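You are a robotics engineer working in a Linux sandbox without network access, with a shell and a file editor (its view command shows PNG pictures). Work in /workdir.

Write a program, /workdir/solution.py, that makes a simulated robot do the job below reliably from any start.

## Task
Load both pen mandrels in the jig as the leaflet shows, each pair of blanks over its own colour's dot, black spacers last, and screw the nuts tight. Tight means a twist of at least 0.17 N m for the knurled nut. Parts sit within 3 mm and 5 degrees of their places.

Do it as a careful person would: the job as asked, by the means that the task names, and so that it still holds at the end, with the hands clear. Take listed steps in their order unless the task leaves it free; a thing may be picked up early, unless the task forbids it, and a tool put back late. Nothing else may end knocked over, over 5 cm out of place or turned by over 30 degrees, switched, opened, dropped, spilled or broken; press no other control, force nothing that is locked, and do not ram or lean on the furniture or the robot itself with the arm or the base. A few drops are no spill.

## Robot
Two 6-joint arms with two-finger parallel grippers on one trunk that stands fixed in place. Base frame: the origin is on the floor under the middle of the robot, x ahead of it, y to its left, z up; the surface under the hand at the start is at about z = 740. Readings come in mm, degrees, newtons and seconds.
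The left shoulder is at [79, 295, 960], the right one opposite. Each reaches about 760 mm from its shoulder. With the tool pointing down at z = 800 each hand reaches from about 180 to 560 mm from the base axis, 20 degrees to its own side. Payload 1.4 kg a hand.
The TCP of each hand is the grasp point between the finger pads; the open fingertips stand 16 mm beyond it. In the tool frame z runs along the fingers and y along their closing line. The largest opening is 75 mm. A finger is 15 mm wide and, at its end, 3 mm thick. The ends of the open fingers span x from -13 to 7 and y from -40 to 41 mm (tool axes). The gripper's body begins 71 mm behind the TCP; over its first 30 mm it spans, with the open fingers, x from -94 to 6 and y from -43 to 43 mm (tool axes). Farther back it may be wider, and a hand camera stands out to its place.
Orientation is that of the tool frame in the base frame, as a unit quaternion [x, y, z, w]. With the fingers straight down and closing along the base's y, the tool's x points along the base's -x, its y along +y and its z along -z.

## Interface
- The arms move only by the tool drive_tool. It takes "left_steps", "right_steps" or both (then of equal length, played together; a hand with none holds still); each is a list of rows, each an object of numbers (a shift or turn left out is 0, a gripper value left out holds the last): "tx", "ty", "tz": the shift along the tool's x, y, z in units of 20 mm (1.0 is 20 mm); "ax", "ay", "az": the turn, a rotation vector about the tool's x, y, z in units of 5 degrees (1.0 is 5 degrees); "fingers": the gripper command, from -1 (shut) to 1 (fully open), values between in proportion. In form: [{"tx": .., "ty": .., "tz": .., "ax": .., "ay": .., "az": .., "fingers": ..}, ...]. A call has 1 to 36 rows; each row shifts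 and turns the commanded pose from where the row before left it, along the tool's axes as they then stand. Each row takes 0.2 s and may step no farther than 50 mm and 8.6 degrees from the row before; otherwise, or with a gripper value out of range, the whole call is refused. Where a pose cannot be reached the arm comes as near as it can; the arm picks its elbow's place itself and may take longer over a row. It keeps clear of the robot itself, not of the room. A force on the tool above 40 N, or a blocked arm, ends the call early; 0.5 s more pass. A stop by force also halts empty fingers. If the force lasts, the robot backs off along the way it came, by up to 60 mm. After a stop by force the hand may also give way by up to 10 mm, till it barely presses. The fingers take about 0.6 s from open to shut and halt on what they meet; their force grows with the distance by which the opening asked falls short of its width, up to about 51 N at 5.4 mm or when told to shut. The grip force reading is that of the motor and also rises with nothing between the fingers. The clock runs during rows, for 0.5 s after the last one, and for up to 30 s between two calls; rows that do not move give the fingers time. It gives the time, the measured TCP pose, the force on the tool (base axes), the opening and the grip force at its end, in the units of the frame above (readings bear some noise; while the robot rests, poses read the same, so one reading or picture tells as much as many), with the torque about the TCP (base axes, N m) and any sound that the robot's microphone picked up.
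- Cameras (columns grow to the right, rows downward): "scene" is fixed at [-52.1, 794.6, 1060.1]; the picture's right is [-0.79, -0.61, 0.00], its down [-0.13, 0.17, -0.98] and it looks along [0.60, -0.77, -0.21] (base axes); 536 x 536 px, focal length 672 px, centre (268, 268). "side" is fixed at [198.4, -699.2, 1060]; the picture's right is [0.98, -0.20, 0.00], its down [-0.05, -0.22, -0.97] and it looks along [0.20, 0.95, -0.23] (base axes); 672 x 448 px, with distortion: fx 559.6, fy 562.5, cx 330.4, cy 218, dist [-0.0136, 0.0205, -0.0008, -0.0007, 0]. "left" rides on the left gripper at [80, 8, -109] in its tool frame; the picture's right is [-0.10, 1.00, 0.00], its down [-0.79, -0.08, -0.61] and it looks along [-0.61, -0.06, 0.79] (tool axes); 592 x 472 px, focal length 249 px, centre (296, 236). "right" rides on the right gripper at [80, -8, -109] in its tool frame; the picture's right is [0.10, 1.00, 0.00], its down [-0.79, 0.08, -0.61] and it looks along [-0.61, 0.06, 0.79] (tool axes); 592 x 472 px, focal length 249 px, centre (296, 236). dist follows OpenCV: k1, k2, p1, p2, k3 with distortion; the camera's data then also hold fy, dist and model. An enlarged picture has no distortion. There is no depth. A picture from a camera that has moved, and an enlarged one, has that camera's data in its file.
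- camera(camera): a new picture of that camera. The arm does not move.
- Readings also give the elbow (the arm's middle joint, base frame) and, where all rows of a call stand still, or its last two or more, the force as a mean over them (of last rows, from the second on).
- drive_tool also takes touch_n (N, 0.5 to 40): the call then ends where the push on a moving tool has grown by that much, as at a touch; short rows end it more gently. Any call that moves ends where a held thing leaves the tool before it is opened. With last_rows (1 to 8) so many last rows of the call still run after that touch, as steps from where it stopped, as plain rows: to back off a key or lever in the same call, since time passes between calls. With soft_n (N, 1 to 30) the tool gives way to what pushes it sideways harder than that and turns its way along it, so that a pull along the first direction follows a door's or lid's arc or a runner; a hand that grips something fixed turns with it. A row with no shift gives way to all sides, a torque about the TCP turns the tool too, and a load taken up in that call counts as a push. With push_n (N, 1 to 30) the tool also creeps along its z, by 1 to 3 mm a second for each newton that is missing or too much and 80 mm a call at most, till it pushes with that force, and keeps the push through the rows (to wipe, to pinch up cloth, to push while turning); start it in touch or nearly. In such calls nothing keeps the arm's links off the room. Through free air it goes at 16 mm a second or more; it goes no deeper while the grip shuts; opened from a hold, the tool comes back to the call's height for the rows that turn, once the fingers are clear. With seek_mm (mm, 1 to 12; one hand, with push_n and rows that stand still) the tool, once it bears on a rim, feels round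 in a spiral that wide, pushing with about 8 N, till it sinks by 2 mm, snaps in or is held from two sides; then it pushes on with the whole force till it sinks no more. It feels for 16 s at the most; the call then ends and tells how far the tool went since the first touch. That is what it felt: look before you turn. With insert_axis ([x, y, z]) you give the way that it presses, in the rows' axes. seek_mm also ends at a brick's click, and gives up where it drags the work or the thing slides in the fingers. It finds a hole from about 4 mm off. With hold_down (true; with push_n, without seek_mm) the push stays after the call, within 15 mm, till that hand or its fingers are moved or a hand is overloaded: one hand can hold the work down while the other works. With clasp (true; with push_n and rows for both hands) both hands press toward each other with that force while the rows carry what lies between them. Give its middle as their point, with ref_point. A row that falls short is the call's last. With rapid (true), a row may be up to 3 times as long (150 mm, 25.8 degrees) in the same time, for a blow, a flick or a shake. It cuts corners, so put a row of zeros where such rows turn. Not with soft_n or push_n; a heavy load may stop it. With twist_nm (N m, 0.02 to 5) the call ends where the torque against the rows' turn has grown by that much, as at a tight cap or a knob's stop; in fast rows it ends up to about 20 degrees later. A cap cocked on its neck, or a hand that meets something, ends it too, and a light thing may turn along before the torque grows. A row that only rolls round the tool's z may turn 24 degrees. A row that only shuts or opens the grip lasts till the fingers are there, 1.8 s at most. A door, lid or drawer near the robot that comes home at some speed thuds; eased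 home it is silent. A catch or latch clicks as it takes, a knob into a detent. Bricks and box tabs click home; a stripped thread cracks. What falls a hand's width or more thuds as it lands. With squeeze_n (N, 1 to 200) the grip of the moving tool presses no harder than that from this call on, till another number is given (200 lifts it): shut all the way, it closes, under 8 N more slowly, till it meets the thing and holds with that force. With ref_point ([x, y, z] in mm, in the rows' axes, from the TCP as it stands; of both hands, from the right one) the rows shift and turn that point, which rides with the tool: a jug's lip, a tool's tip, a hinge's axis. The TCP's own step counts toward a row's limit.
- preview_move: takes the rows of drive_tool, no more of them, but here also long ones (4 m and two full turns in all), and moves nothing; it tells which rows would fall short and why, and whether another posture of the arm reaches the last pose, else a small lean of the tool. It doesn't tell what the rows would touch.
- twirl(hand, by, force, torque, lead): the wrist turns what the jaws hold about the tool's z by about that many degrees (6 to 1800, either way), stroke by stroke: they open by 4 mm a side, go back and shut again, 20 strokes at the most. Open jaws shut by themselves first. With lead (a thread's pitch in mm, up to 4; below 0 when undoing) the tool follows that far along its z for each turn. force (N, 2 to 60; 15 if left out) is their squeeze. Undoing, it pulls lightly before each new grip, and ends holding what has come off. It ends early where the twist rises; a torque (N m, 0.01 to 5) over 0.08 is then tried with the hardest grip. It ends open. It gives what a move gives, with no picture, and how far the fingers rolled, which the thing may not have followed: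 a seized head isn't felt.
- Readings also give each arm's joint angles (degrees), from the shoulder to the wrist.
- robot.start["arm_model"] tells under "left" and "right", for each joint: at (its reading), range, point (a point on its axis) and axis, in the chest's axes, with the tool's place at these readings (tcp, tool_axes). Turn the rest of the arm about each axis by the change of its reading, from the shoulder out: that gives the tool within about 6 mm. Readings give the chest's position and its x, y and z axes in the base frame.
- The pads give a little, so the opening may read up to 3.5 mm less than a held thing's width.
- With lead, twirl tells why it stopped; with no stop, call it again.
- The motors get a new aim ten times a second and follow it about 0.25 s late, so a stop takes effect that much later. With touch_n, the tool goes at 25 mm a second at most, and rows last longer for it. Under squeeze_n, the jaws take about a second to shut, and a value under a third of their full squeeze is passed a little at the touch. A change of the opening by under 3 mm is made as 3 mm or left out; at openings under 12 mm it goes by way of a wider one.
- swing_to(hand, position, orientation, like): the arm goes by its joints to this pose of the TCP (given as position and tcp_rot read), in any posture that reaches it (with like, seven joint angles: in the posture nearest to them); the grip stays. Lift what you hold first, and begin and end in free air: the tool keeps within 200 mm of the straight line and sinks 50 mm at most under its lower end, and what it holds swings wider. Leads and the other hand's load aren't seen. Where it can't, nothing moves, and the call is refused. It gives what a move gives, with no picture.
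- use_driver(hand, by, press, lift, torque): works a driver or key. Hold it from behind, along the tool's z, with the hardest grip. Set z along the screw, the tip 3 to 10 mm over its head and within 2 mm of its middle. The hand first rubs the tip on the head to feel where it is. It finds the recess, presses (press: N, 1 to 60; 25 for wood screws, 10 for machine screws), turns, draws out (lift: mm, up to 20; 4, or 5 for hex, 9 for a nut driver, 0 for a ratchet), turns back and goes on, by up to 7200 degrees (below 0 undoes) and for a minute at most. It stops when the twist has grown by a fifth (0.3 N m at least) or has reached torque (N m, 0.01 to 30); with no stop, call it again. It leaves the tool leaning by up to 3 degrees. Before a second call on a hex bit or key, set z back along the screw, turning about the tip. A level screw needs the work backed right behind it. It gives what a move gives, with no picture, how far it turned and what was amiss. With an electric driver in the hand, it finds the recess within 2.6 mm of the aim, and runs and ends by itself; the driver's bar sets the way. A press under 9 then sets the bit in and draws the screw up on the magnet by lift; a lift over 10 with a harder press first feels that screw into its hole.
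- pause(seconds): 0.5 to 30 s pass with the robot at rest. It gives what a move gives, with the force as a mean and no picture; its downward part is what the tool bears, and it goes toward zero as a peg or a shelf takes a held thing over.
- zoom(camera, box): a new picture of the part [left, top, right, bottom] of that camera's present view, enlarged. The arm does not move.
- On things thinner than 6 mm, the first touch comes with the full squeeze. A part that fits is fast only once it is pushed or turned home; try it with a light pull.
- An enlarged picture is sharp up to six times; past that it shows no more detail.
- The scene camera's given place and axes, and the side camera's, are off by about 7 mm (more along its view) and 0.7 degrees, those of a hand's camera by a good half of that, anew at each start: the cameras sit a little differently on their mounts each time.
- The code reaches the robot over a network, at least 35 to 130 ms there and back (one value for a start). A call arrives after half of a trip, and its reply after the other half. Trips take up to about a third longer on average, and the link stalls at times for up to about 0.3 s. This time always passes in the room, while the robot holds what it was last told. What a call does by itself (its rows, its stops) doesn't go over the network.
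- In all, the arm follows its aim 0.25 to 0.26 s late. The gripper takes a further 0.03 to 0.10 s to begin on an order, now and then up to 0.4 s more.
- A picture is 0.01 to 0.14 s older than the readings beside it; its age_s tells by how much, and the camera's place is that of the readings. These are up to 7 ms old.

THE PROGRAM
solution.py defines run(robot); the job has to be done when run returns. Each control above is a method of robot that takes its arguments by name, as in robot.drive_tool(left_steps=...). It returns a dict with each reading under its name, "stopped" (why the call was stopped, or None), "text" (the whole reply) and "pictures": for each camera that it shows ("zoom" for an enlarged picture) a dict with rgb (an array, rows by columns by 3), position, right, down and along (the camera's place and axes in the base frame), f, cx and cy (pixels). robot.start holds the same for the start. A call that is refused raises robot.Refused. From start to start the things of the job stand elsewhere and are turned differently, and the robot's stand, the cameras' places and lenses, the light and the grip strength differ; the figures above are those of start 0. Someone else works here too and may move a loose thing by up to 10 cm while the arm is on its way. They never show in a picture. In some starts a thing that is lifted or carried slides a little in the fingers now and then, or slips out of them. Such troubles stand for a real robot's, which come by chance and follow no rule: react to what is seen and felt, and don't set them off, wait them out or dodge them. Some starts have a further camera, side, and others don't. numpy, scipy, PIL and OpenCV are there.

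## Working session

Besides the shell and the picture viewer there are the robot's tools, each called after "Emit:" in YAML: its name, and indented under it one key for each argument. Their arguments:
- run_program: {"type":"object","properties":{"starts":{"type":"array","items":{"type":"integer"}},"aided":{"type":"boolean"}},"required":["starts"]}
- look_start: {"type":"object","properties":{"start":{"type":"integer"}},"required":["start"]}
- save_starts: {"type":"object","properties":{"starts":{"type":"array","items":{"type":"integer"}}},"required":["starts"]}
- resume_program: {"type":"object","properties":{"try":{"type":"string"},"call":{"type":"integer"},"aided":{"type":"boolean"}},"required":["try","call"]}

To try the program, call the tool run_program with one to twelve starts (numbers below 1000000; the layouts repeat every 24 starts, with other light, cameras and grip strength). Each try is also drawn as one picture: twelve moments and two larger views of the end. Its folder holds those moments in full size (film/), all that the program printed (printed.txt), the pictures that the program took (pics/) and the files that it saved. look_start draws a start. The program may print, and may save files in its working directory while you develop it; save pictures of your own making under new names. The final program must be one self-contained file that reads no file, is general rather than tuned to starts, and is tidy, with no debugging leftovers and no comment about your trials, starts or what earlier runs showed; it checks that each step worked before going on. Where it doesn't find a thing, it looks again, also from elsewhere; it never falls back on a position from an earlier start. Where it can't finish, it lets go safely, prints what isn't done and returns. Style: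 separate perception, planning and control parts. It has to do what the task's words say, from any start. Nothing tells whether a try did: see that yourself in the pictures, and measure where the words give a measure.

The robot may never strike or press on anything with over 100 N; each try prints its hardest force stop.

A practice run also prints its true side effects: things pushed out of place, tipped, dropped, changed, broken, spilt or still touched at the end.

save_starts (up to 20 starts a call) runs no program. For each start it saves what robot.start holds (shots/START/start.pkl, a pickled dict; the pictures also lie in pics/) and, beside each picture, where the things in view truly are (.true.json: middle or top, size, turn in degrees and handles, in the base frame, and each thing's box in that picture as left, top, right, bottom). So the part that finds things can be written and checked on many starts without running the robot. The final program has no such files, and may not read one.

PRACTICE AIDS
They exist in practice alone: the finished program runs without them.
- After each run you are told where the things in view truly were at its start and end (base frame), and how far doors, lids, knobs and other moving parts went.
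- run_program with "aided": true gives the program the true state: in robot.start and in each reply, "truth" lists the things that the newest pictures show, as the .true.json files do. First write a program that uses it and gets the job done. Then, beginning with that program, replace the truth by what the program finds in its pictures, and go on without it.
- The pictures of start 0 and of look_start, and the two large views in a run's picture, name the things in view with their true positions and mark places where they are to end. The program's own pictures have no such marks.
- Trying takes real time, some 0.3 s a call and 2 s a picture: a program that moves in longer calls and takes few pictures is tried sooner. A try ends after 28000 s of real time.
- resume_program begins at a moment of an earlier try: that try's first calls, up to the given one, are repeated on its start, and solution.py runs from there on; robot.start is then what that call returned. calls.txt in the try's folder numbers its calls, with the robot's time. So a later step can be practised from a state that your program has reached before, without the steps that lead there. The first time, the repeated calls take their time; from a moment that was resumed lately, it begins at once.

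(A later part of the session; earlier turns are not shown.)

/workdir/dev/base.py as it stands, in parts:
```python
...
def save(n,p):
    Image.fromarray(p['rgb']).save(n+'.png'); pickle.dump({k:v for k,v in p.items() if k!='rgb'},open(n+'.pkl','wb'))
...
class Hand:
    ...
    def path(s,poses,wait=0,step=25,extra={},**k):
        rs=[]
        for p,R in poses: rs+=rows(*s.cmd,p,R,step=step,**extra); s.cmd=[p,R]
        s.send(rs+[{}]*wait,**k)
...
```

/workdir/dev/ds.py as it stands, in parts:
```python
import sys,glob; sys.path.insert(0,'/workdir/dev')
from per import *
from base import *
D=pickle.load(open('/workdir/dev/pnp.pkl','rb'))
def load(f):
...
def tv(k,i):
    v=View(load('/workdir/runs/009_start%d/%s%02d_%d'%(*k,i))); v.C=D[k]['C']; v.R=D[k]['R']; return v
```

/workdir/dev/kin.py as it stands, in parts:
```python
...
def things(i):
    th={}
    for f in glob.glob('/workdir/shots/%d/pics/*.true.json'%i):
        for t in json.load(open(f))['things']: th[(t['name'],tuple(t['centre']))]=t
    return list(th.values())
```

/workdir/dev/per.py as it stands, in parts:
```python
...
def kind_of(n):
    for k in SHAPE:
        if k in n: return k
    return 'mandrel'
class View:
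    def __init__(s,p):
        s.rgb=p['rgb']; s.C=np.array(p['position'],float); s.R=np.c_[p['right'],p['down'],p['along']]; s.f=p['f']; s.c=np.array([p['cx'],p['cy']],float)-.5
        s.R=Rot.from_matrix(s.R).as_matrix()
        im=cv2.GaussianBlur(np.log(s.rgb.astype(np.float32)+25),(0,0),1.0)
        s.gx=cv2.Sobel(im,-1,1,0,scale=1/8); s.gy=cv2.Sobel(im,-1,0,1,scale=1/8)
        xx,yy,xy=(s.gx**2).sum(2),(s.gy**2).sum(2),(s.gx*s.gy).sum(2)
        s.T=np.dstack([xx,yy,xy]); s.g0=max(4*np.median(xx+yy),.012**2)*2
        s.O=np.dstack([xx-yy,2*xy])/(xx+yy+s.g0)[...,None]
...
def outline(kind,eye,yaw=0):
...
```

View /tmp/a.png

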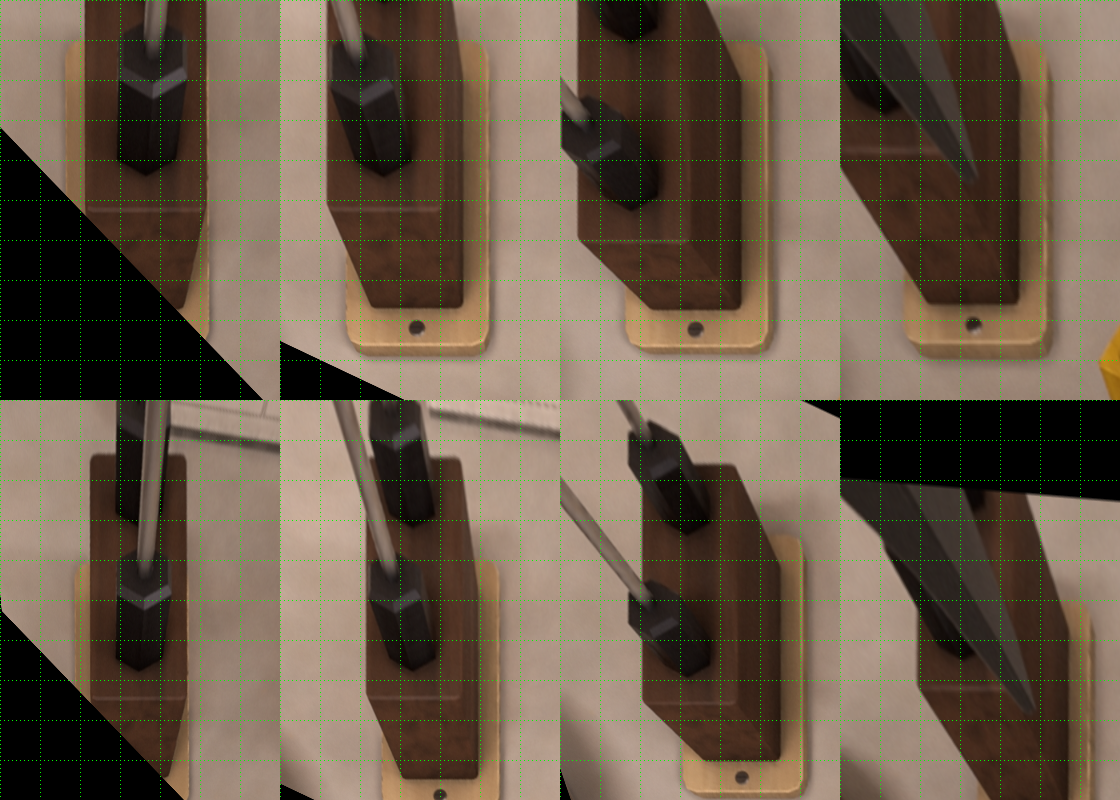

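```bash
cd /workdir; mkdir -p src; cat > src/a_base.py <<'E'
"""Load two pen mandrels in their jig and screw the nuts tight.

Lengths are in mm and angles in degrees, in the robot's base frame.  The file has four parts:
perception, the arms' calibration, planning and control, followed by the job itself.
"""
from dataclasses import dataclass, field, replace
from functools import cached_property

import cv2
import numpy as np
from scipy.spatial.transform import Rotation

# ======================================================================================
# Dimensions of the kit and of the hand
# ======================================================================================

TABLE = 740.0
UP = np.array([0.0, 0.0, 1.0])

PARTS = {"steel": (6.5, 11.0), "brass": (8.0, 12.0), "spacer": (7.5, 16.0), "nut": (12.5, 11.0),
         "yellow": (9.5, 50.0), "purple": (9.5, 50.0)}           # half width and height
BLANKS = ("yellow", "purple")
BORE, BORE_MOUTH = 3.3, 4.3

JIG_HEIGHT, JIG_HALF, JIG_FOOT = 67.0, (33.0, 85.0), (47.0, 99.0)
SOCKET_OFFSET, SOCKET_MOUTH, DOT_OFFSET, DOT_RADIUS = 55.0, 13.3, 23.5, 6.5
RACK_HEIGHT, RACK_HALF, RACK_FOOT, RACK_PITCH = 56.0, (56.0, 23.0), (80.0, 36.0), 68.0
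FOOT_HEIGHT = 8.0

MANDREL, SHANK, COLLAR_TOP, THREAD = 239.0, 45.0, 70.0, 16.0     # measured from its lower end
ROD_RADIUS, COLLAR_FLAT, SHANK_RADIUS = 3.12, 11.0, 8.0

FULL_GAP = 75.0


class Trouble(Exception):
    """A step did not work."""


# ======================================================================================
# Geometry
# ======================================================================================

def unit(v):
    return v / (np.linalg.norm(v, axis=-1, keepdims=True) + 1e-12)


def turned(vector):
    """Matrices of rotation vectors that are given in degrees."""
    vector = np.asarray(vector, float)
    flat = Rotation.from_rotvec(np.radians(vector.reshape(-1, 3))).as_matrix()
    return flat.reshape(vector.shape + (3,))


def turn_of(matrix):
    """Rotation vectors, in degrees, of matrices."""
    flat = Rotation.from_matrix(matrix.reshape(-1, 3, 3)).as_rotvec(degrees=True)
    return flat.reshape(matrix.shape[:-1])


def yawed(angle):
    return turned(np.multiply.outer(angle, UP))


def heading(angle):
    return yawed(angle)[..., 0]


def bearing(v):
    return np.degrees(np.arctan2(v[..., 1], v[..., 0]))


def wrap(angle, period=360.0):
    return (angle + period / 2) % period - period / 2


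def level_distance(a, b):
    return np.linalg.norm((np.asarray(a) - b)[..., :2], axis=-1)


def tool_axes(azimuth, tilt, spin=0.0):
    """The tool leaning by tilt from straight down toward azimuth, then rolled by spin."""
    return (yawed(azimuth) @ turned(np.multiply.outer(180.0 - np.asarray(tilt), [0, 1, 0]))
            @ yawed(spin))


@dataclass
class Body:
    """A rigid thing; `at` is the middle of its lower face."""
    kind: str
    at: np.ndarray
    axes: np.ndarray = field(default_factory=lambda: np.eye(3))
    score: float = 0.0

    def point(self, local):
        return self.at + np.asarray(local, float) @ self.axes.T

    def local(self, point):
        return (point - self.at) @ self.axes

    @property
    def yaw(self):
        return bearing(self.axes[:, 0])

    @property
    def height(self):
        return {"jig": JIG_HEIGHT, "mandrel": MANDREL}.get(self.kind) or PARTS[self.kind][1]

    @property
    def middle(self):
        return self.point([0, 0, self.height / 2])

    @property
    def top(self):
        return self.point([0, 0, self.height])

E
cat > src/b_perception.py <<'E'

# ======================================================================================
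# Perception
# ======================================================================================

def sample(image, pixels):
    """The image's values at any array of pixel places; zero outside of it."""
    flat = pixels.reshape(-1, 2).astype(np.float32)
    count = len(flat)
    width = max(1, min(count, 4096))
    padded = np.zeros((count + -count % width, 2), np.float32)
    padded[:count] = flat
    values = cv2.remap(image, padded.reshape(-1, width, 2), None, cv2.INTER_LINEAR)
    return values.reshape(len(padded), -1)[:count].reshape(pixels.shape[:-1] + image.shape[2:])


class Edges:
    """Strength and direction of the colour edges in an image."""

    def __init__(self, rgb):
        self.colour = cv2.GaussianBlur(np.log(rgb.astype(np.float32) + 20), (0, 0), 1.0)
        across = cv2.Sobel(self.colour, -1, 1, 0, scale=1 / 8)
        down = cv2.Sobel(self.colour, -1, 0, 1, scale=1 / 8)
        add = np.ones((1, 3), np.float32)
        xx, yy, xy = (cv2.transform(p, add) for p in (across * across, down * down, across * down))
        self.tensor = np.dstack([xx, yy, xy])
        self.noise = float(max(6 * np.median((xx + yy)[::5, ::5]), 2e-4))
        self.direction = np.dstack([xx - yy, 2 * xy]) / (xx + yy + self.noise)[..., None]

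    def agreement(self, pixels, normals):
        """Near 1 where an edge runs across the normal, near 0 on plain or jumbled ground."""
        seen, x, y = sample(self.direction, pixels), normals[..., 0], normals[..., 1]
        return seen[..., 0] * (x * x - y * y) + seen[..., 1] * 2 * x * y

    def nearest(self, pixels, normals, reach):
        """How far along each normal the next edge lies, and how clear it is."""
        steps = np.arange(-reach, reach + 0.01, 0.5)
        tensor = sample(self.tensor, pixels[:, None] + normals[:, None] * steps[:, None])
        x, y = normals[:, :1], normals[:, 1:]
        slope = np.sqrt(np.maximum(0, tensor[..., 0] * x * x + tensor[..., 1] * y * y
                                   + 2 * tensor[..., 2] * x * y))
        peaks = np.zeros_like(slope)
        inner = slope[:, 1:-1]
        peaks[:, 1:-1] = inner * ((inner >= slope[:, :-2]) & (inner > slope[:, 2:]))
        merit = peaks / (peaks + 2 * self.noise ** 0.5) * np.exp(-0.85 * (steps / reach) ** 2)
        best, rows = np.clip(merit.argmax(1), 1, len(steps) - 2), np.arange(len(pixels))
        a, b, c = (slope[rows, best + k] for k in (-1, 0, 1))
        between = np.clip(0.5 * (a - c) / np.minimum(a - 2 * b + c, -1e-9), -1, 1)
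        power = peaks[rows, best] ** 2
        return steps[best] + 0.5 * between, power / (power + self.noise)


class View:
    """A picture with the pose of its camera; `mask` is set where the hand hides the scene."""

    def __init__(self, picture):
        self.rgb = np.asarray(picture["rgb"])
        self.focal = picture["f"]
        self.centre = np.array([picture["cx"], picture["cy"]]) - 0.5
        self.size = np.array(self.rgb.shape[1::-1])
        self.eye = np.array(picture["position"], float)
        self.axes = turned(turn_of(np.c_[picture["right"], picture["down"], picture["along"]]))
        self.mask = None

    @cached_property
    def edges(self):
        return Edges(self.rgb)

    def forget(self):
        self.__dict__.pop("edges", None)

    def depth(self, points):
        return (points - self.eye) @ self.axes[:, 2]

    def project(self, points):
        local = (points - self.eye) @ self.axes
        return self.centre + self.focal * local[..., :2] / np.maximum(local[..., 2:], 1.0)

    def ray(self, pixels):
        slope = (np.asarray(pixels, float) - self.centre) / self.focal
        return np.concatenate([slope, np.ones_like(slope[..., :1])], -1) @ self.axes.T

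    def at_height(self, pixels, height):
        ray = self.ray(pixels)
        return self.eye + ray * (height - self.eye[2]) / np.minimum(ray[..., 2:], -1e-3)

    def open_at(self, pixels):
        inside = ((pixels > 2) & (pixels < self.size - 3)).all(-1)
        return inside if self.mask is None else inside & (sample(self.mask, pixels) == 0)

    def shows(self, points):
        return self.open_at(self.project(points)) & (self.depth(points) > 20)

    def trace(self, points, tangents):
        """Pixels and normals of a contour."""
        pixels = self.project(points)
        along = unit(self.project(points + 0.05 * tangents) - pixels)
        return pixels, np.stack([-along[..., 1], along[..., 0]], -1)


# ---- Contours: points with tangents in a thing's own axes, as seen from an eye ---------

def arc(radius, height, count, middle=0.0, half=180.0, centre=(0.0, 0.0)):
    angle = np.radians(middle + half * (2 * (np.arange(count) + 0.5) / count - 1))
    cos, sin = np.cos(angle), np.sin(angle)
    return np.c_[centre[0] + radius * cos, centre[1] + radius * sin, np.full(count, height),
                 -sin, cos, np.zeros(count)]


def line(start, end, count):
    start, way = np.array(start, float), np.subtract(end, start)
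    share = (np.arange(count)[:, None] + 0.5) / count
    return np.c_[start + way * share, np.tile(unit(way), (count, 1))]


def flanks(radius, low, high, eye, count):
    """The two lines that bound a cylinder."""
    half = np.arccos(min(1.0, radius / np.hypot(*eye[:2])))
    angles = np.arctan2(eye[1], eye[0]) + np.array([-half, half])
    return [line([x, y, low], [x, y, high], count)
            for x, y in zip(radius * np.cos(angles), radius * np.sin(angles))]


def polygon(flat, sides, centre=(0.0, 0.0)):
    """Corners of a regular polygon that has a side facing along y."""
    angle = np.pi / 2 + (np.arange(sides) + 0.5) * 2 * np.pi / sides
    return centre + np.c_[np.cos(angle), np.sin(angle)] * flat / np.cos(np.pi / sides)


def prism(corners, low, high, eye, count, upright, rounding=0.0):
    """The visible rims and the bounding edges of a prism."""
    following = np.roll(corners, -1, 0)
    way = following - corners
    facing = (eye[0] - corners[:, 0]) * way[:, 1] - (eye[1] - corners[:, 1]) * way[:, 0] > 0
    lines = []
    for i, (a, b) in enumerate(zip(corners, following)):
        lines += [line([*a, z], [*b, z], count)
                  for z, exposed in ((high, eye[2] > high), (low, eye[2] < low))
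                  if exposed or facing[i]]
        if facing[i] != facing[i - 1]:
            a = a - rounding * unit(a)
            lines.append(line([*a, low], [*a, high], upright))
    return lines


def part_contour(kind, eye, detail):
    radius, height = PARTS[kind]
    toward = bearing(eye)
    if kind in BLANKS:
        lines = prism(polygon(radius, 4), 0.1, height - 0.1, eye, 4 * detail, 9 * detail, 0.4)
    else:
        half = np.degrees(np.arccos(min(1.0, radius / np.hypot(*eye[:2]))))
        lines = flanks(radius, 0.5, height - 0.5, eye, 4 * detail)
        for z, exposed in ((height - 0.15, eye[2] > height), (0.15, eye[2] < 0)):
            lines.append(arc(radius - 0.15, z, 20 * detail) if exposed
                         else arc(radius - 0.15, z, 10 * detail, toward, half))
    for z, inward, exposed in ((height, -1.0, eye[2] > height), (0.0, 1.0, eye[2] < 0)):
        if exposed and detail == 1:
            lines.append(arc((BORE + BORE_MOUTH) / 2, z + inward / 2, 8))
        elif exposed:
            lines += [arc(BORE_MOUTH, z, 6 * detail), arc(BORE, z + inward, 3 * detail, toward + 180, 80)]
    return lines


def jig_contour(eye, detail):
    x, y = JIG_HALF
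    z = JIG_HEIGHT - 0.8
    lines = [line([s * x, 4 - y, z], [s * x, y - 4, z], 12 * detail) for s in (-1, 1)]
    for side in (-1, 1):
        lines.append(line([4 - x, side * y, z], [x - 4, side * y, z], 6 * detail))
        lines.append(arc(DOT_RADIUS, JIG_HEIGHT, 12 * detail, centre=(-DOT_OFFSET, side * SOCKET_OFFSET)))
        corners = polygon(SOCKET_MOUTH, 6, np.array([0, side * SOCKET_OFFSET]))
        lines += [line([*a, JIG_HEIGHT], [*b, JIG_HEIGHT], 2 * detail)
                  for a, b in zip(corners, np.roll(corners, -1, 0))]
    return lines


def contour(body, eye, detail=1):
    """Points and tangents, in the base frame, of the edges that a body shows to an eye."""
    eye = body.local(eye)
    if body.kind == "jig":
        lines = jig_contour(eye, detail)
    elif body.kind == "mandrel":
        lines = flanks(ROD_RADIUS, COLLAR_TOP + 3, MANDREL - THREAD, eye, 12 * detail)
    else:
        lines = part_contour(body.kind, eye, detail)
    lines = np.vstack(lines)
    return body.point(lines[:, :3]), lines[:, 3:] @ body.axes.T


# ---- Matching contours with pictures ---------------------------------------------------

def match(body, view, detail=1, least=0.6):
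    """How well the picture shows the body's contour; None if too little of it is in view."""
    points, tangents = contour(body, view.eye, detail)
    shown = view.shows(points)
    if shown.mean() < least:
        return None
    return float(view.edges.agreement(*view.trace(points, tangents))[shown].mean())


def fit(body, views, spread, reaches=(4, 3, 2, 2), detail=2, outline=contour):
    """Move a body so that its contour lies on the edges in the views.

    spread tells how far the pose may be off: three shifts and three turns about its middle.
    """
    spread = np.maximum(np.array(spread, float), 1e-4)
    moved = np.zeros(6)
    for reach in reaches:
        slopes, gaps, weights = [np.zeros((0, 6))], [[]], [[]]
        for view in views:
            points, tangents = outline(body, view.eye, detail)
            shown = view.shows(points)
            if shown.sum() < 6:
                continue
            points = points[shown]
            pixels, normals = view.trace(points, tangents[shown])
            gap, weight = view.edges.nearest(pixels, normals, reach)
            local = (points - view.eye) @ view.axes
            inward = -(normals * local[:, :2]).sum(1) / local[:, 2]
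            shift = (np.c_[normals, inward] * view.focal / local[:, 2:]) @ view.axes.T
            slopes.append(np.c_[shift, np.radians(np.cross(points - body.middle, shift))])
            gaps.append(gap)
            weights.append(weight)
        slope, gap, weight = np.vstack(slopes), np.concatenate(gaps), np.concatenate(weights)
        step = np.zeros(6)
        for scale in (reach, reach / 2, reach / 3, reach / 3):
            trust = 0.3 * weight / (1 + ((gap - slope @ step) / scale) ** 2)
            step = np.linalg.solve((slope.T * trust) @ slope + np.diag(spread ** -2.0),
                                   (slope.T * trust) @ gap - moved / spread ** 2)
        moved += step
        axes = turned(step[3:]) @ body.axes
        body = replace(body, at=body.middle + step[:3] - axes[:, 2] * body.height / 2, axes=axes)
    return body


def slide(body, view, radius, scales=(1.0,), yaws=(0.0,), step=1.0):
    """Search round the body's place in one view; scales move it along the line of sight."""
    steps = np.arange(-radius, radius + 0.01, step)
    shifts = np.stack(np.meshgrid(steps, steps), -1).reshape(-1, 2).astype(np.float32)
    middle = view.project(body.middle)
    best = replace(body, score=-1.0)
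    for yaw in yaws:
        trial = replace(body, axes=yawed(yaw) @ body.axes)
        pixels, normals = view.trace(*contour(trial, view.eye))
        for scale in scales:
            tried = (middle + (pixels - middle) * scale).astype(np.float32) + shifts[:, None]
            scores = view.edges.agreement(tried, normals.astype(np.float32)).mean(1)
            k = scores.argmax()
            if scores[k] > best.score:
                place = view.eye + view.ray(middle + shifts[k]) * view.depth(body.middle) / scale
                best = replace(trial, at=place - (body.middle - body.at), score=float(scores[k]))
    return best


# ---- Colours ---------------------------------------------------------------------------

def tint(colour):
    """Brightness, yellowness and purpleness of a colour given as logarithms over the table's."""
    red, green, blue = np.moveaxis(colour, -1, 0)
    return (red + green + blue) / 3, (red + green) / 2 - blue, (red + blue) / 2 - green


def table_colour(view):
    """The commonest pale, plain colour in the view."""
    colour = view.edges.colour[::6, ::6].reshape(-1, 3)
    light, yellow, purple = tint(colour)
    plain = np.linalg.norm(view.edges.direction[::6, ::6], axis=-1).ravel() < 0.3
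    pale = plain & (light > np.percentile(light, 90) - 0.45) & (yellow < 0.4) & (np.abs(purple) < 0.15)
    return np.median(colour[pale] if pale.sum() > 20 else colour, 0)


def colour_of(body, view):
    """The tint of a part against the table round it."""
    radius, height = PARTS[body.kind]
    toward = bearing(body.local(view.eye))
    inside = np.vstack([arc((radius + BORE_MOUTH) / 2, height, 10)]
                       + [arc(radius * 0.9, height * z, 5, toward, 55) for z in (0.3, 0.5, 0.7)])
    pixels = view.project(body.point(inside[:, :3]))
    shown = view.open_at(pixels)
    own = np.median(sample(view.edges.colour, pixels[shown] if shown.any() else pixels), 0)
    table = table_colour(view)
    rim = view.project(body.at + np.vstack([arc(radius + gap, 0, 16)[:, :3] for gap in (5, 11)]))
    around = sample(view.edges.colour, rim)
    light, yellow, purple = tint(around - table)
    bare = (light > -0.6) & (np.abs(yellow) < 0.17) & (np.abs(purple) < 0.08)
    return (*tint(own - (np.median(around[bare], 0) if bare.sum() > 5 else table)), bare.mean())


def kinds_for(light, yellow, purple):
    if yellow > 0.38 and purple < 0.05:
        return ("brass", "nut", "yellow")
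    if purple > 0.17 and yellow < 0.2:
        return ("purple",)
    if abs(purple) < 0.14 and -0.25 < yellow < 0.33:
        return ("spacer",) if light < -0.8 else ("steel",)
    return ()


# ---- Finding the loose parts -----------------------------------------------------------

def ring_kernel(radius):
    """Weights that sum up the edge directions round a circle."""
    half = int(radius + 2)
    x, y = np.meshgrid(*[np.arange(-half, half + 1.0)] * 2)
    band = np.maximum(0, 1 - np.abs(np.hypot(x, y) - radius) / 1.2)
    angle = 2 * np.arctan2(y, x)
    return [(band * wave(angle) / band.sum()).astype(np.float32) for wave in (np.cos, np.sin)]


def round_marks(view, height, cell=0.8, range_=520.0):
    """Pixels where a bore or a small round face may lie on a level plane."""
    border = np.stack(np.meshgrid(*[np.linspace(0, n, 24) for n in view.size]), -1).reshape(-1, 2)
    ground = view.at_height(border, height)
    ground = ground[level_distance(ground, view.eye) < range_]
    if len(ground) < 20:
        return np.zeros((0, 2))
    xs, ys = (np.arange(ground[:, k].min() - 10, ground[:, k].max() + 10, cell) for k in (0, 1))
    corner = np.array([xs[0], ys[0], height]) - view.eye
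    lens = np.array([[view.focal, 0, view.centre[0]], [0, view.focal, view.centre[1]], [0, 0, 1]])
    warp = lens @ view.axes.T @ np.c_[[cell, 0, 0], [0, cell, 0], corner]
    plan = cv2.warpPerspective(cv2.GaussianBlur(view.rgb, (0, 0), 0.6), warp, (len(xs), len(ys)),
                               flags=cv2.INTER_LINEAR | cv2.WARP_INVERSE_MAP,
                               borderMode=cv2.BORDER_REPLICATE)
    colour = np.log(plan.astype(np.float32) + 20)
    across, down = (cv2.Sobel(colour, -1, *order, scale=1 / 8) for order in ((1, 0), (0, 1)))
    add = np.ones((1, 3), np.float32)
    xx, yy, xy = (cv2.transform(p, add) for p in (across * across, down * down, across * down))
    total = xx + yy + view.edges.noise * 1.5
    cos, sin = (xx - yy) / total, 2 * xy / total

    def rings(*radii):
        return np.max([cv2.filter2D(cos, -1, a) + cv2.filter2D(sin, -1, b)
                       for a, b in (ring_kernel(r / cell) for r in radii)], 0)

    bore, rim = rings(3.4, 4.4), rings(6.3, 7.5)
    merit = np.maximum(np.maximum(bore, rim), 0.65 * (bore + rim))
    rows, columns = np.nonzero((merit > 0.5) & (merit == cv2.dilate(merit, np.ones((11, 11)))))
    order = np.argsort(-merit[rows, columns])[:70]
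    places = np.c_[xs[columns], ys[rows], np.full(len(rows), height)][order]
    return view.project(places[view.shows(places) & (level_distance(places, view.eye) < range_)])


def settle(body, view, slack=0.1):
    """Fit a part in one view, letting its distance vary by the share slack, and rate it."""
    distance = np.linalg.norm(body.middle - view.eye)
    spread = [slack * distance] * 3 + [0, 0, 20 if body.kind in BLANKS else 0]
    detail = 1 if view.focal / distance < 3 else 2
    body = fit(body, [view], spread, (3, 2, 2), detail)
    body.score = match(body, view, 1, 0.75) or 0.0
    *colour, bare = colour_of(body, view)
    if body.kind not in kinds_for(*colour) or bare < 0.3:
        body.score = 0.0
    return body


def find_parts(view, least=0.6):
    """The parts that stand on the table in this view."""
    table, found = table_colour(view), []
    for pixel in round_marks(view, TABLE + 12):
        face = view.project(view.at_height(pixel, TABLE + 12) + arc(5.8, 0, 12)[:, :3])
        light, yellow, purple = tint(np.median(sample(view.edges.colour, face), 0) - table)
        kinds = kinds_for(light, yellow, purple)
        if light > 0.1:                                  # a face that mirrors a lamp
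            kinds = ("steel", "brass", "nut")
        tried = []
        for kind in kinds:
            height = PARTS[kind][1]
            body = Body(kind, view.at_height(pixel, TABLE + height) - height * UP)
            yaws = np.arange(0, 90, 10) if kind in BLANKS else (0,)
            body = slide(body, view, 2, (0.92, 1.0, 1.08), yaws)
            if body.score > least - 0.25:
                tried.append(settle(body, view))
        found += sorted(tried, key=lambda b: -b.score)[:1]
    kept = []
    for body in sorted(found, key=lambda b: -b.score):
        pixel = view.project(body.middle)
        place = view.at_height(pixel, TABLE + body.height / 2)
        scale = view.depth(place) / view.depth(body.middle)
        body.at = place - UP * body.height / 2
        if body.score > least and 0.8 < scale < 1.25 and all(
                level_distance(body.at, other.at) > 12 for other in kept):
            kept.append(body)
    return kept

E
cat > dev/ev_det.py <<'E'
import sys,glob,pickle,time; sys.path.insert(0,'/workdir/dev')
exec(''.join(open(f).read() for f in sorted(glob.glob('/workdir/src/[ab]_*.py'))))
from PIL import Image
import kin, collections
from per import kind_of
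np.set_printoptions(precision=2,suppress=True,linewidth=200)
D=pickle.load(open('/workdir/dev/pnp.pkl','rb'))
def load(f):
    c=pickle.load(open(f+'.pkl','rb')); c['rgb']=np.array(Image.open(f+'.png')); return c
st=collections.defaultdict(list); fp=[]; miss=[]; t=0; n=0; col=collections.defaultdict(list)
def crop(v,uv): return cv2.resize(cv2.getRectSubPix(v.rgb,(70,70),tuple(map(float,uv))),(105,105))
for k in list(D)[::2]:
    th=[Body(kind_of(x['name']),np.r_[x['centre'][:2],740.],yawed(x['yaw'])) for x in kin.things(k[0]) if 'mandrel' not in x['name']]
    for i in (1,2):
        c=load('/workdir/runs/009_start%d/%s%02d_%d'%(*k,i)); v=View(c); t0=time.time(); P=find_parts(v,.5); t+=time.time()-t0; n+=1
        w=View(c); w.eye,w.axes=D[k]['C'],D[k]['R']; used=set()
        for b in th:
            if not w.shows(b.middle): continue
            uv=w.project(b.middle); m=[j for j,p in enumerate(P) if np.linalg.norm(v.project(p.middle)-uv)<4 and p.kind==b.kind]
            used|=set(m); sc=match(fit(b,[w],[1,1,1,0,0,2],(2,2),1),w,1,.95)
            if sc is None or sc<.4: continue
            col[b.kind].append(colour_of(b,w))
            el=np.degrees(np.arctan2(w.eye[2]-750,level_distance(w.eye,b.at)))
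            if el<35 or level_distance(w.eye,b.at)>400: continue
            st[b.kind].append((P[m[0]].score if m else 0,sc))
            if not m: miss.append((crop(w,uv),'%s %.2f'%(b.kind[:3],sc)))
        fp+=[(p.score,crop(v,v.project(p.middle)),'%s %.2f'%(p.kind[:3],p.score)) for j,p in enumerate(P) if j not in used]
print('time',t/n)
for k,a in st.items():
    a=np.array(a); print(k,len(a),'found',(a[:,0]>0).mean().round(2),'score pct',np.percentile(a[a[:,0]>0,0],[5,25,50]),'col',*np.percentile(col[k],[2,50,98],axis=0).T)
fp.sort(key=lambda x:-x[0]); print(len(fp),len(miss))
tiles=[x[1:] for x in fp[:36]]+miss[:48]; im=np.zeros((105*7,105*12,3),np.uint8)
for j,(a,s) in enumerate(tiles):
    a=a.copy(); cv2.putText(a,s,(2,12),0,.45,(0,255,0) if j<len(fp[:36]) else (255,0,0),1); im[j//12*105:j//12*105+105,j%12*105:j%12*105+105]=a
Image.fromarray(im).save('/tmp/a.png')
E
time python3 dev/ev_det.py
```

```text
time 0.19095975381356697
steel 134 found 0.96 score pct [0.56 0.64 0.69] col [-0.44 -0.33 -0.21] [-0.03  0.01  0.05] [-0.02  0.    0.02] [0.59 0.97 1.  ]
purple 54 found 0.89 score pct [0.71 0.81 0.87] col [-0.92 -0.74 -0.57] [-0.29 -0.25 -0.04] [0.15 0.43 0.49] [0.   0.69 0.78]
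yellow 61 found 0.95 score pct [0.74 0.84 0.88] col [-0.64 -0.48 -0.39] [0.96 1.06 1.15] [-0.44 -0.39 -0.34] [0.41 0.69 0.78]
brass 76 found 1.0 score pct [0.73 0.78 0.84] col [-0.73 -0.63 -0.54] [0.53 0.8  0.89] [-0.27 -0.23 -0.11] [0.31 0.81 0.91]
spacer 74 found 0.91 score pct [0.83 0.85 0.88] col [-1.27 -1.14 -0.82] [-0.06 -0.03  0.02] [-0.01  0.01  0.03] [0.3  0.81 0.94]
nut 65 found 1.0 score pct [0.8  0.84 0.87] col [-0.79 -0.67 -0.55] [0.67 0.83 0.92] [-0.28 -0.24 -0.14] [0.59 0.81 0.97]
18 22
real	0m36.646s
user	0m35.896s
sys	0m1.161s
```

View /tmp/a.png

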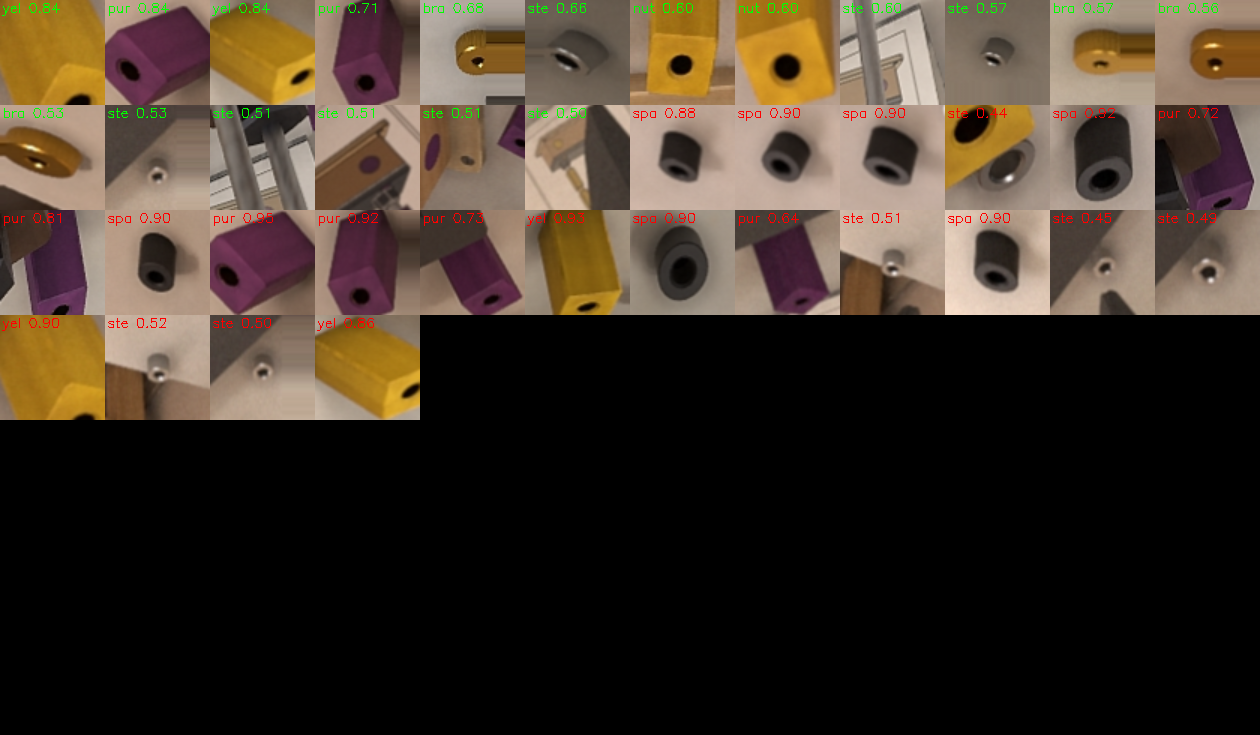

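```bash
cd /workdir; ls; ls src dev runs; cat src/a_base.py
```

```text
dev
pics
runs
shots
solution.py
src
start0
dev:
base.py
ds.py
ev_det.py
kin.py
last.sh
mont.py
per.py
pnp.pkl

runs:
001_start0
004_start3
005_start0
006_start0
007_start0
008_start0
009_start0
009_start14
009_start17
009_start3

src:
a_base.py
b_perception.py
"""Load two pen mandrels in their jig and screw the nuts tight.

Lengths are in mm and angles in degrees, in the robot's base frame.  The file has four parts:
perception, the arms' calibration, planning and control, followed by the job itself.
"""
from dataclasses import dataclass, field, replace
from functools import cached_property

import cv2
import numpy as np
from scipy.spatial.transform import Rotation

# ======================================================================================
# Dimensions of the kit and of the hand
# ======================================================================================

TABLE = 740.0
UP = np.array([0.0, 0.0, 1.0])

PARTS = {"steel": (6.5, 11.0), "brass": (8.0, 12.0), "spacer": (7.5, 16.0), "nut": (12.5, 11.0),
         "yellow": (9.5, 50.0), "purple": (9.5, 50.0)}           # half width and height
BLANKS = ("yellow", "purple")
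BORE, BORE_MOUTH = 3.3, 4.3

JIG_HEIGHT, JIG_HALF, JIG_FOOT = 67.0, (33.0, 85.0), (47.0, 99.0)
SOCKET_OFFSET, SOCKET_MOUTH, DOT_OFFSET, DOT_RADIUS = 55.0, 13.3, 23.5, 6.5
RACK_HEIGHT, RACK_HALF, RACK_FOOT, RACK_PITCH = 56.0, (56.0, 23.0), (80.0, 36.0), 68.0
FOOT_HEIGHT = 8.0

MANDREL, SHANK, COLLAR_TOP, THREAD = 239.0, 45.0, 70.0, 16.0     # measured from its lower end
ROD_RADIUS, COLLAR_FLAT, SHANK_RADIUS = 3.12, 11.0, 8.0

FULL_GAP = 75.0


class Trouble(Exception):
    """A step did not work."""


# ======================================================================================
# Geometry
# ======================================================================================

def unit(v):
    return v / (np.linalg.norm(v, axis=-1, keepdims=True) + 1e-12)


def turned(vector):
    """Matrices of rotation vectors that are given in degrees."""
    vector = np.asarray(vector, float)
    flat = Rotation.from_rotvec(np.radians(vector.reshape(-1, 3))).as_matrix()
    return flat.reshape(vector.shape + (3,))


def turn_of(matrix):
    """Rotation vectors, in degrees, of matrices."""
    flat = Rotation.from_matrix(matrix.reshape(-1, 3, 3)).as_rotvec(degrees=True)
    return flat.reshape(matrix.shape[:-1])


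def yawed(angle):
    return turned(np.multiply.outer(angle, UP))


def heading(angle):
    return yawed(angle)[..., 0]


def bearing(v):
    return np.degrees(np.arctan2(v[..., 1], v[..., 0]))


def wrap(angle, period=360.0):
    return (angle + period / 2) % period - period / 2


def level_distance(a, b):
    return np.linalg.norm((np.asarray(a) - b)[..., :2], axis=-1)


def tool_axes(azimuth, tilt, spin=0.0):
    """The tool leaning by tilt from straight down toward azimuth, then rolled by spin."""
    return (yawed(azimuth) @ turned(np.multiply.outer(180.0 - np.asarray(tilt), [0, 1, 0]))
            @ yawed(spin))


@dataclass
class Body:
    """A rigid thing; `at` is the middle of its lower face."""
    kind: str
    at: np.ndarray
    axes: np.ndarray = field(default_factory=lambda: np.eye(3))
    score: float = 0.0

    def point(self, local):
        return self.at + np.asarray(local, float) @ self.axes.T

    def local(self, point):
        return (point - self.at) @ self.axes

    @property
    def yaw(self):
        return bearing(self.axes[:, 0])

    @property
    def height(self):
        return {"jig": JIG_HEIGHT, "mandrel": MANDREL}.get(self.kind) or PARTS[self.kind][1]

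    @property
    def middle(self):
        return self.point([0, 0, self.height / 2])

    @property
    def top(self):
        return self.point([0, 0, self.height])
```

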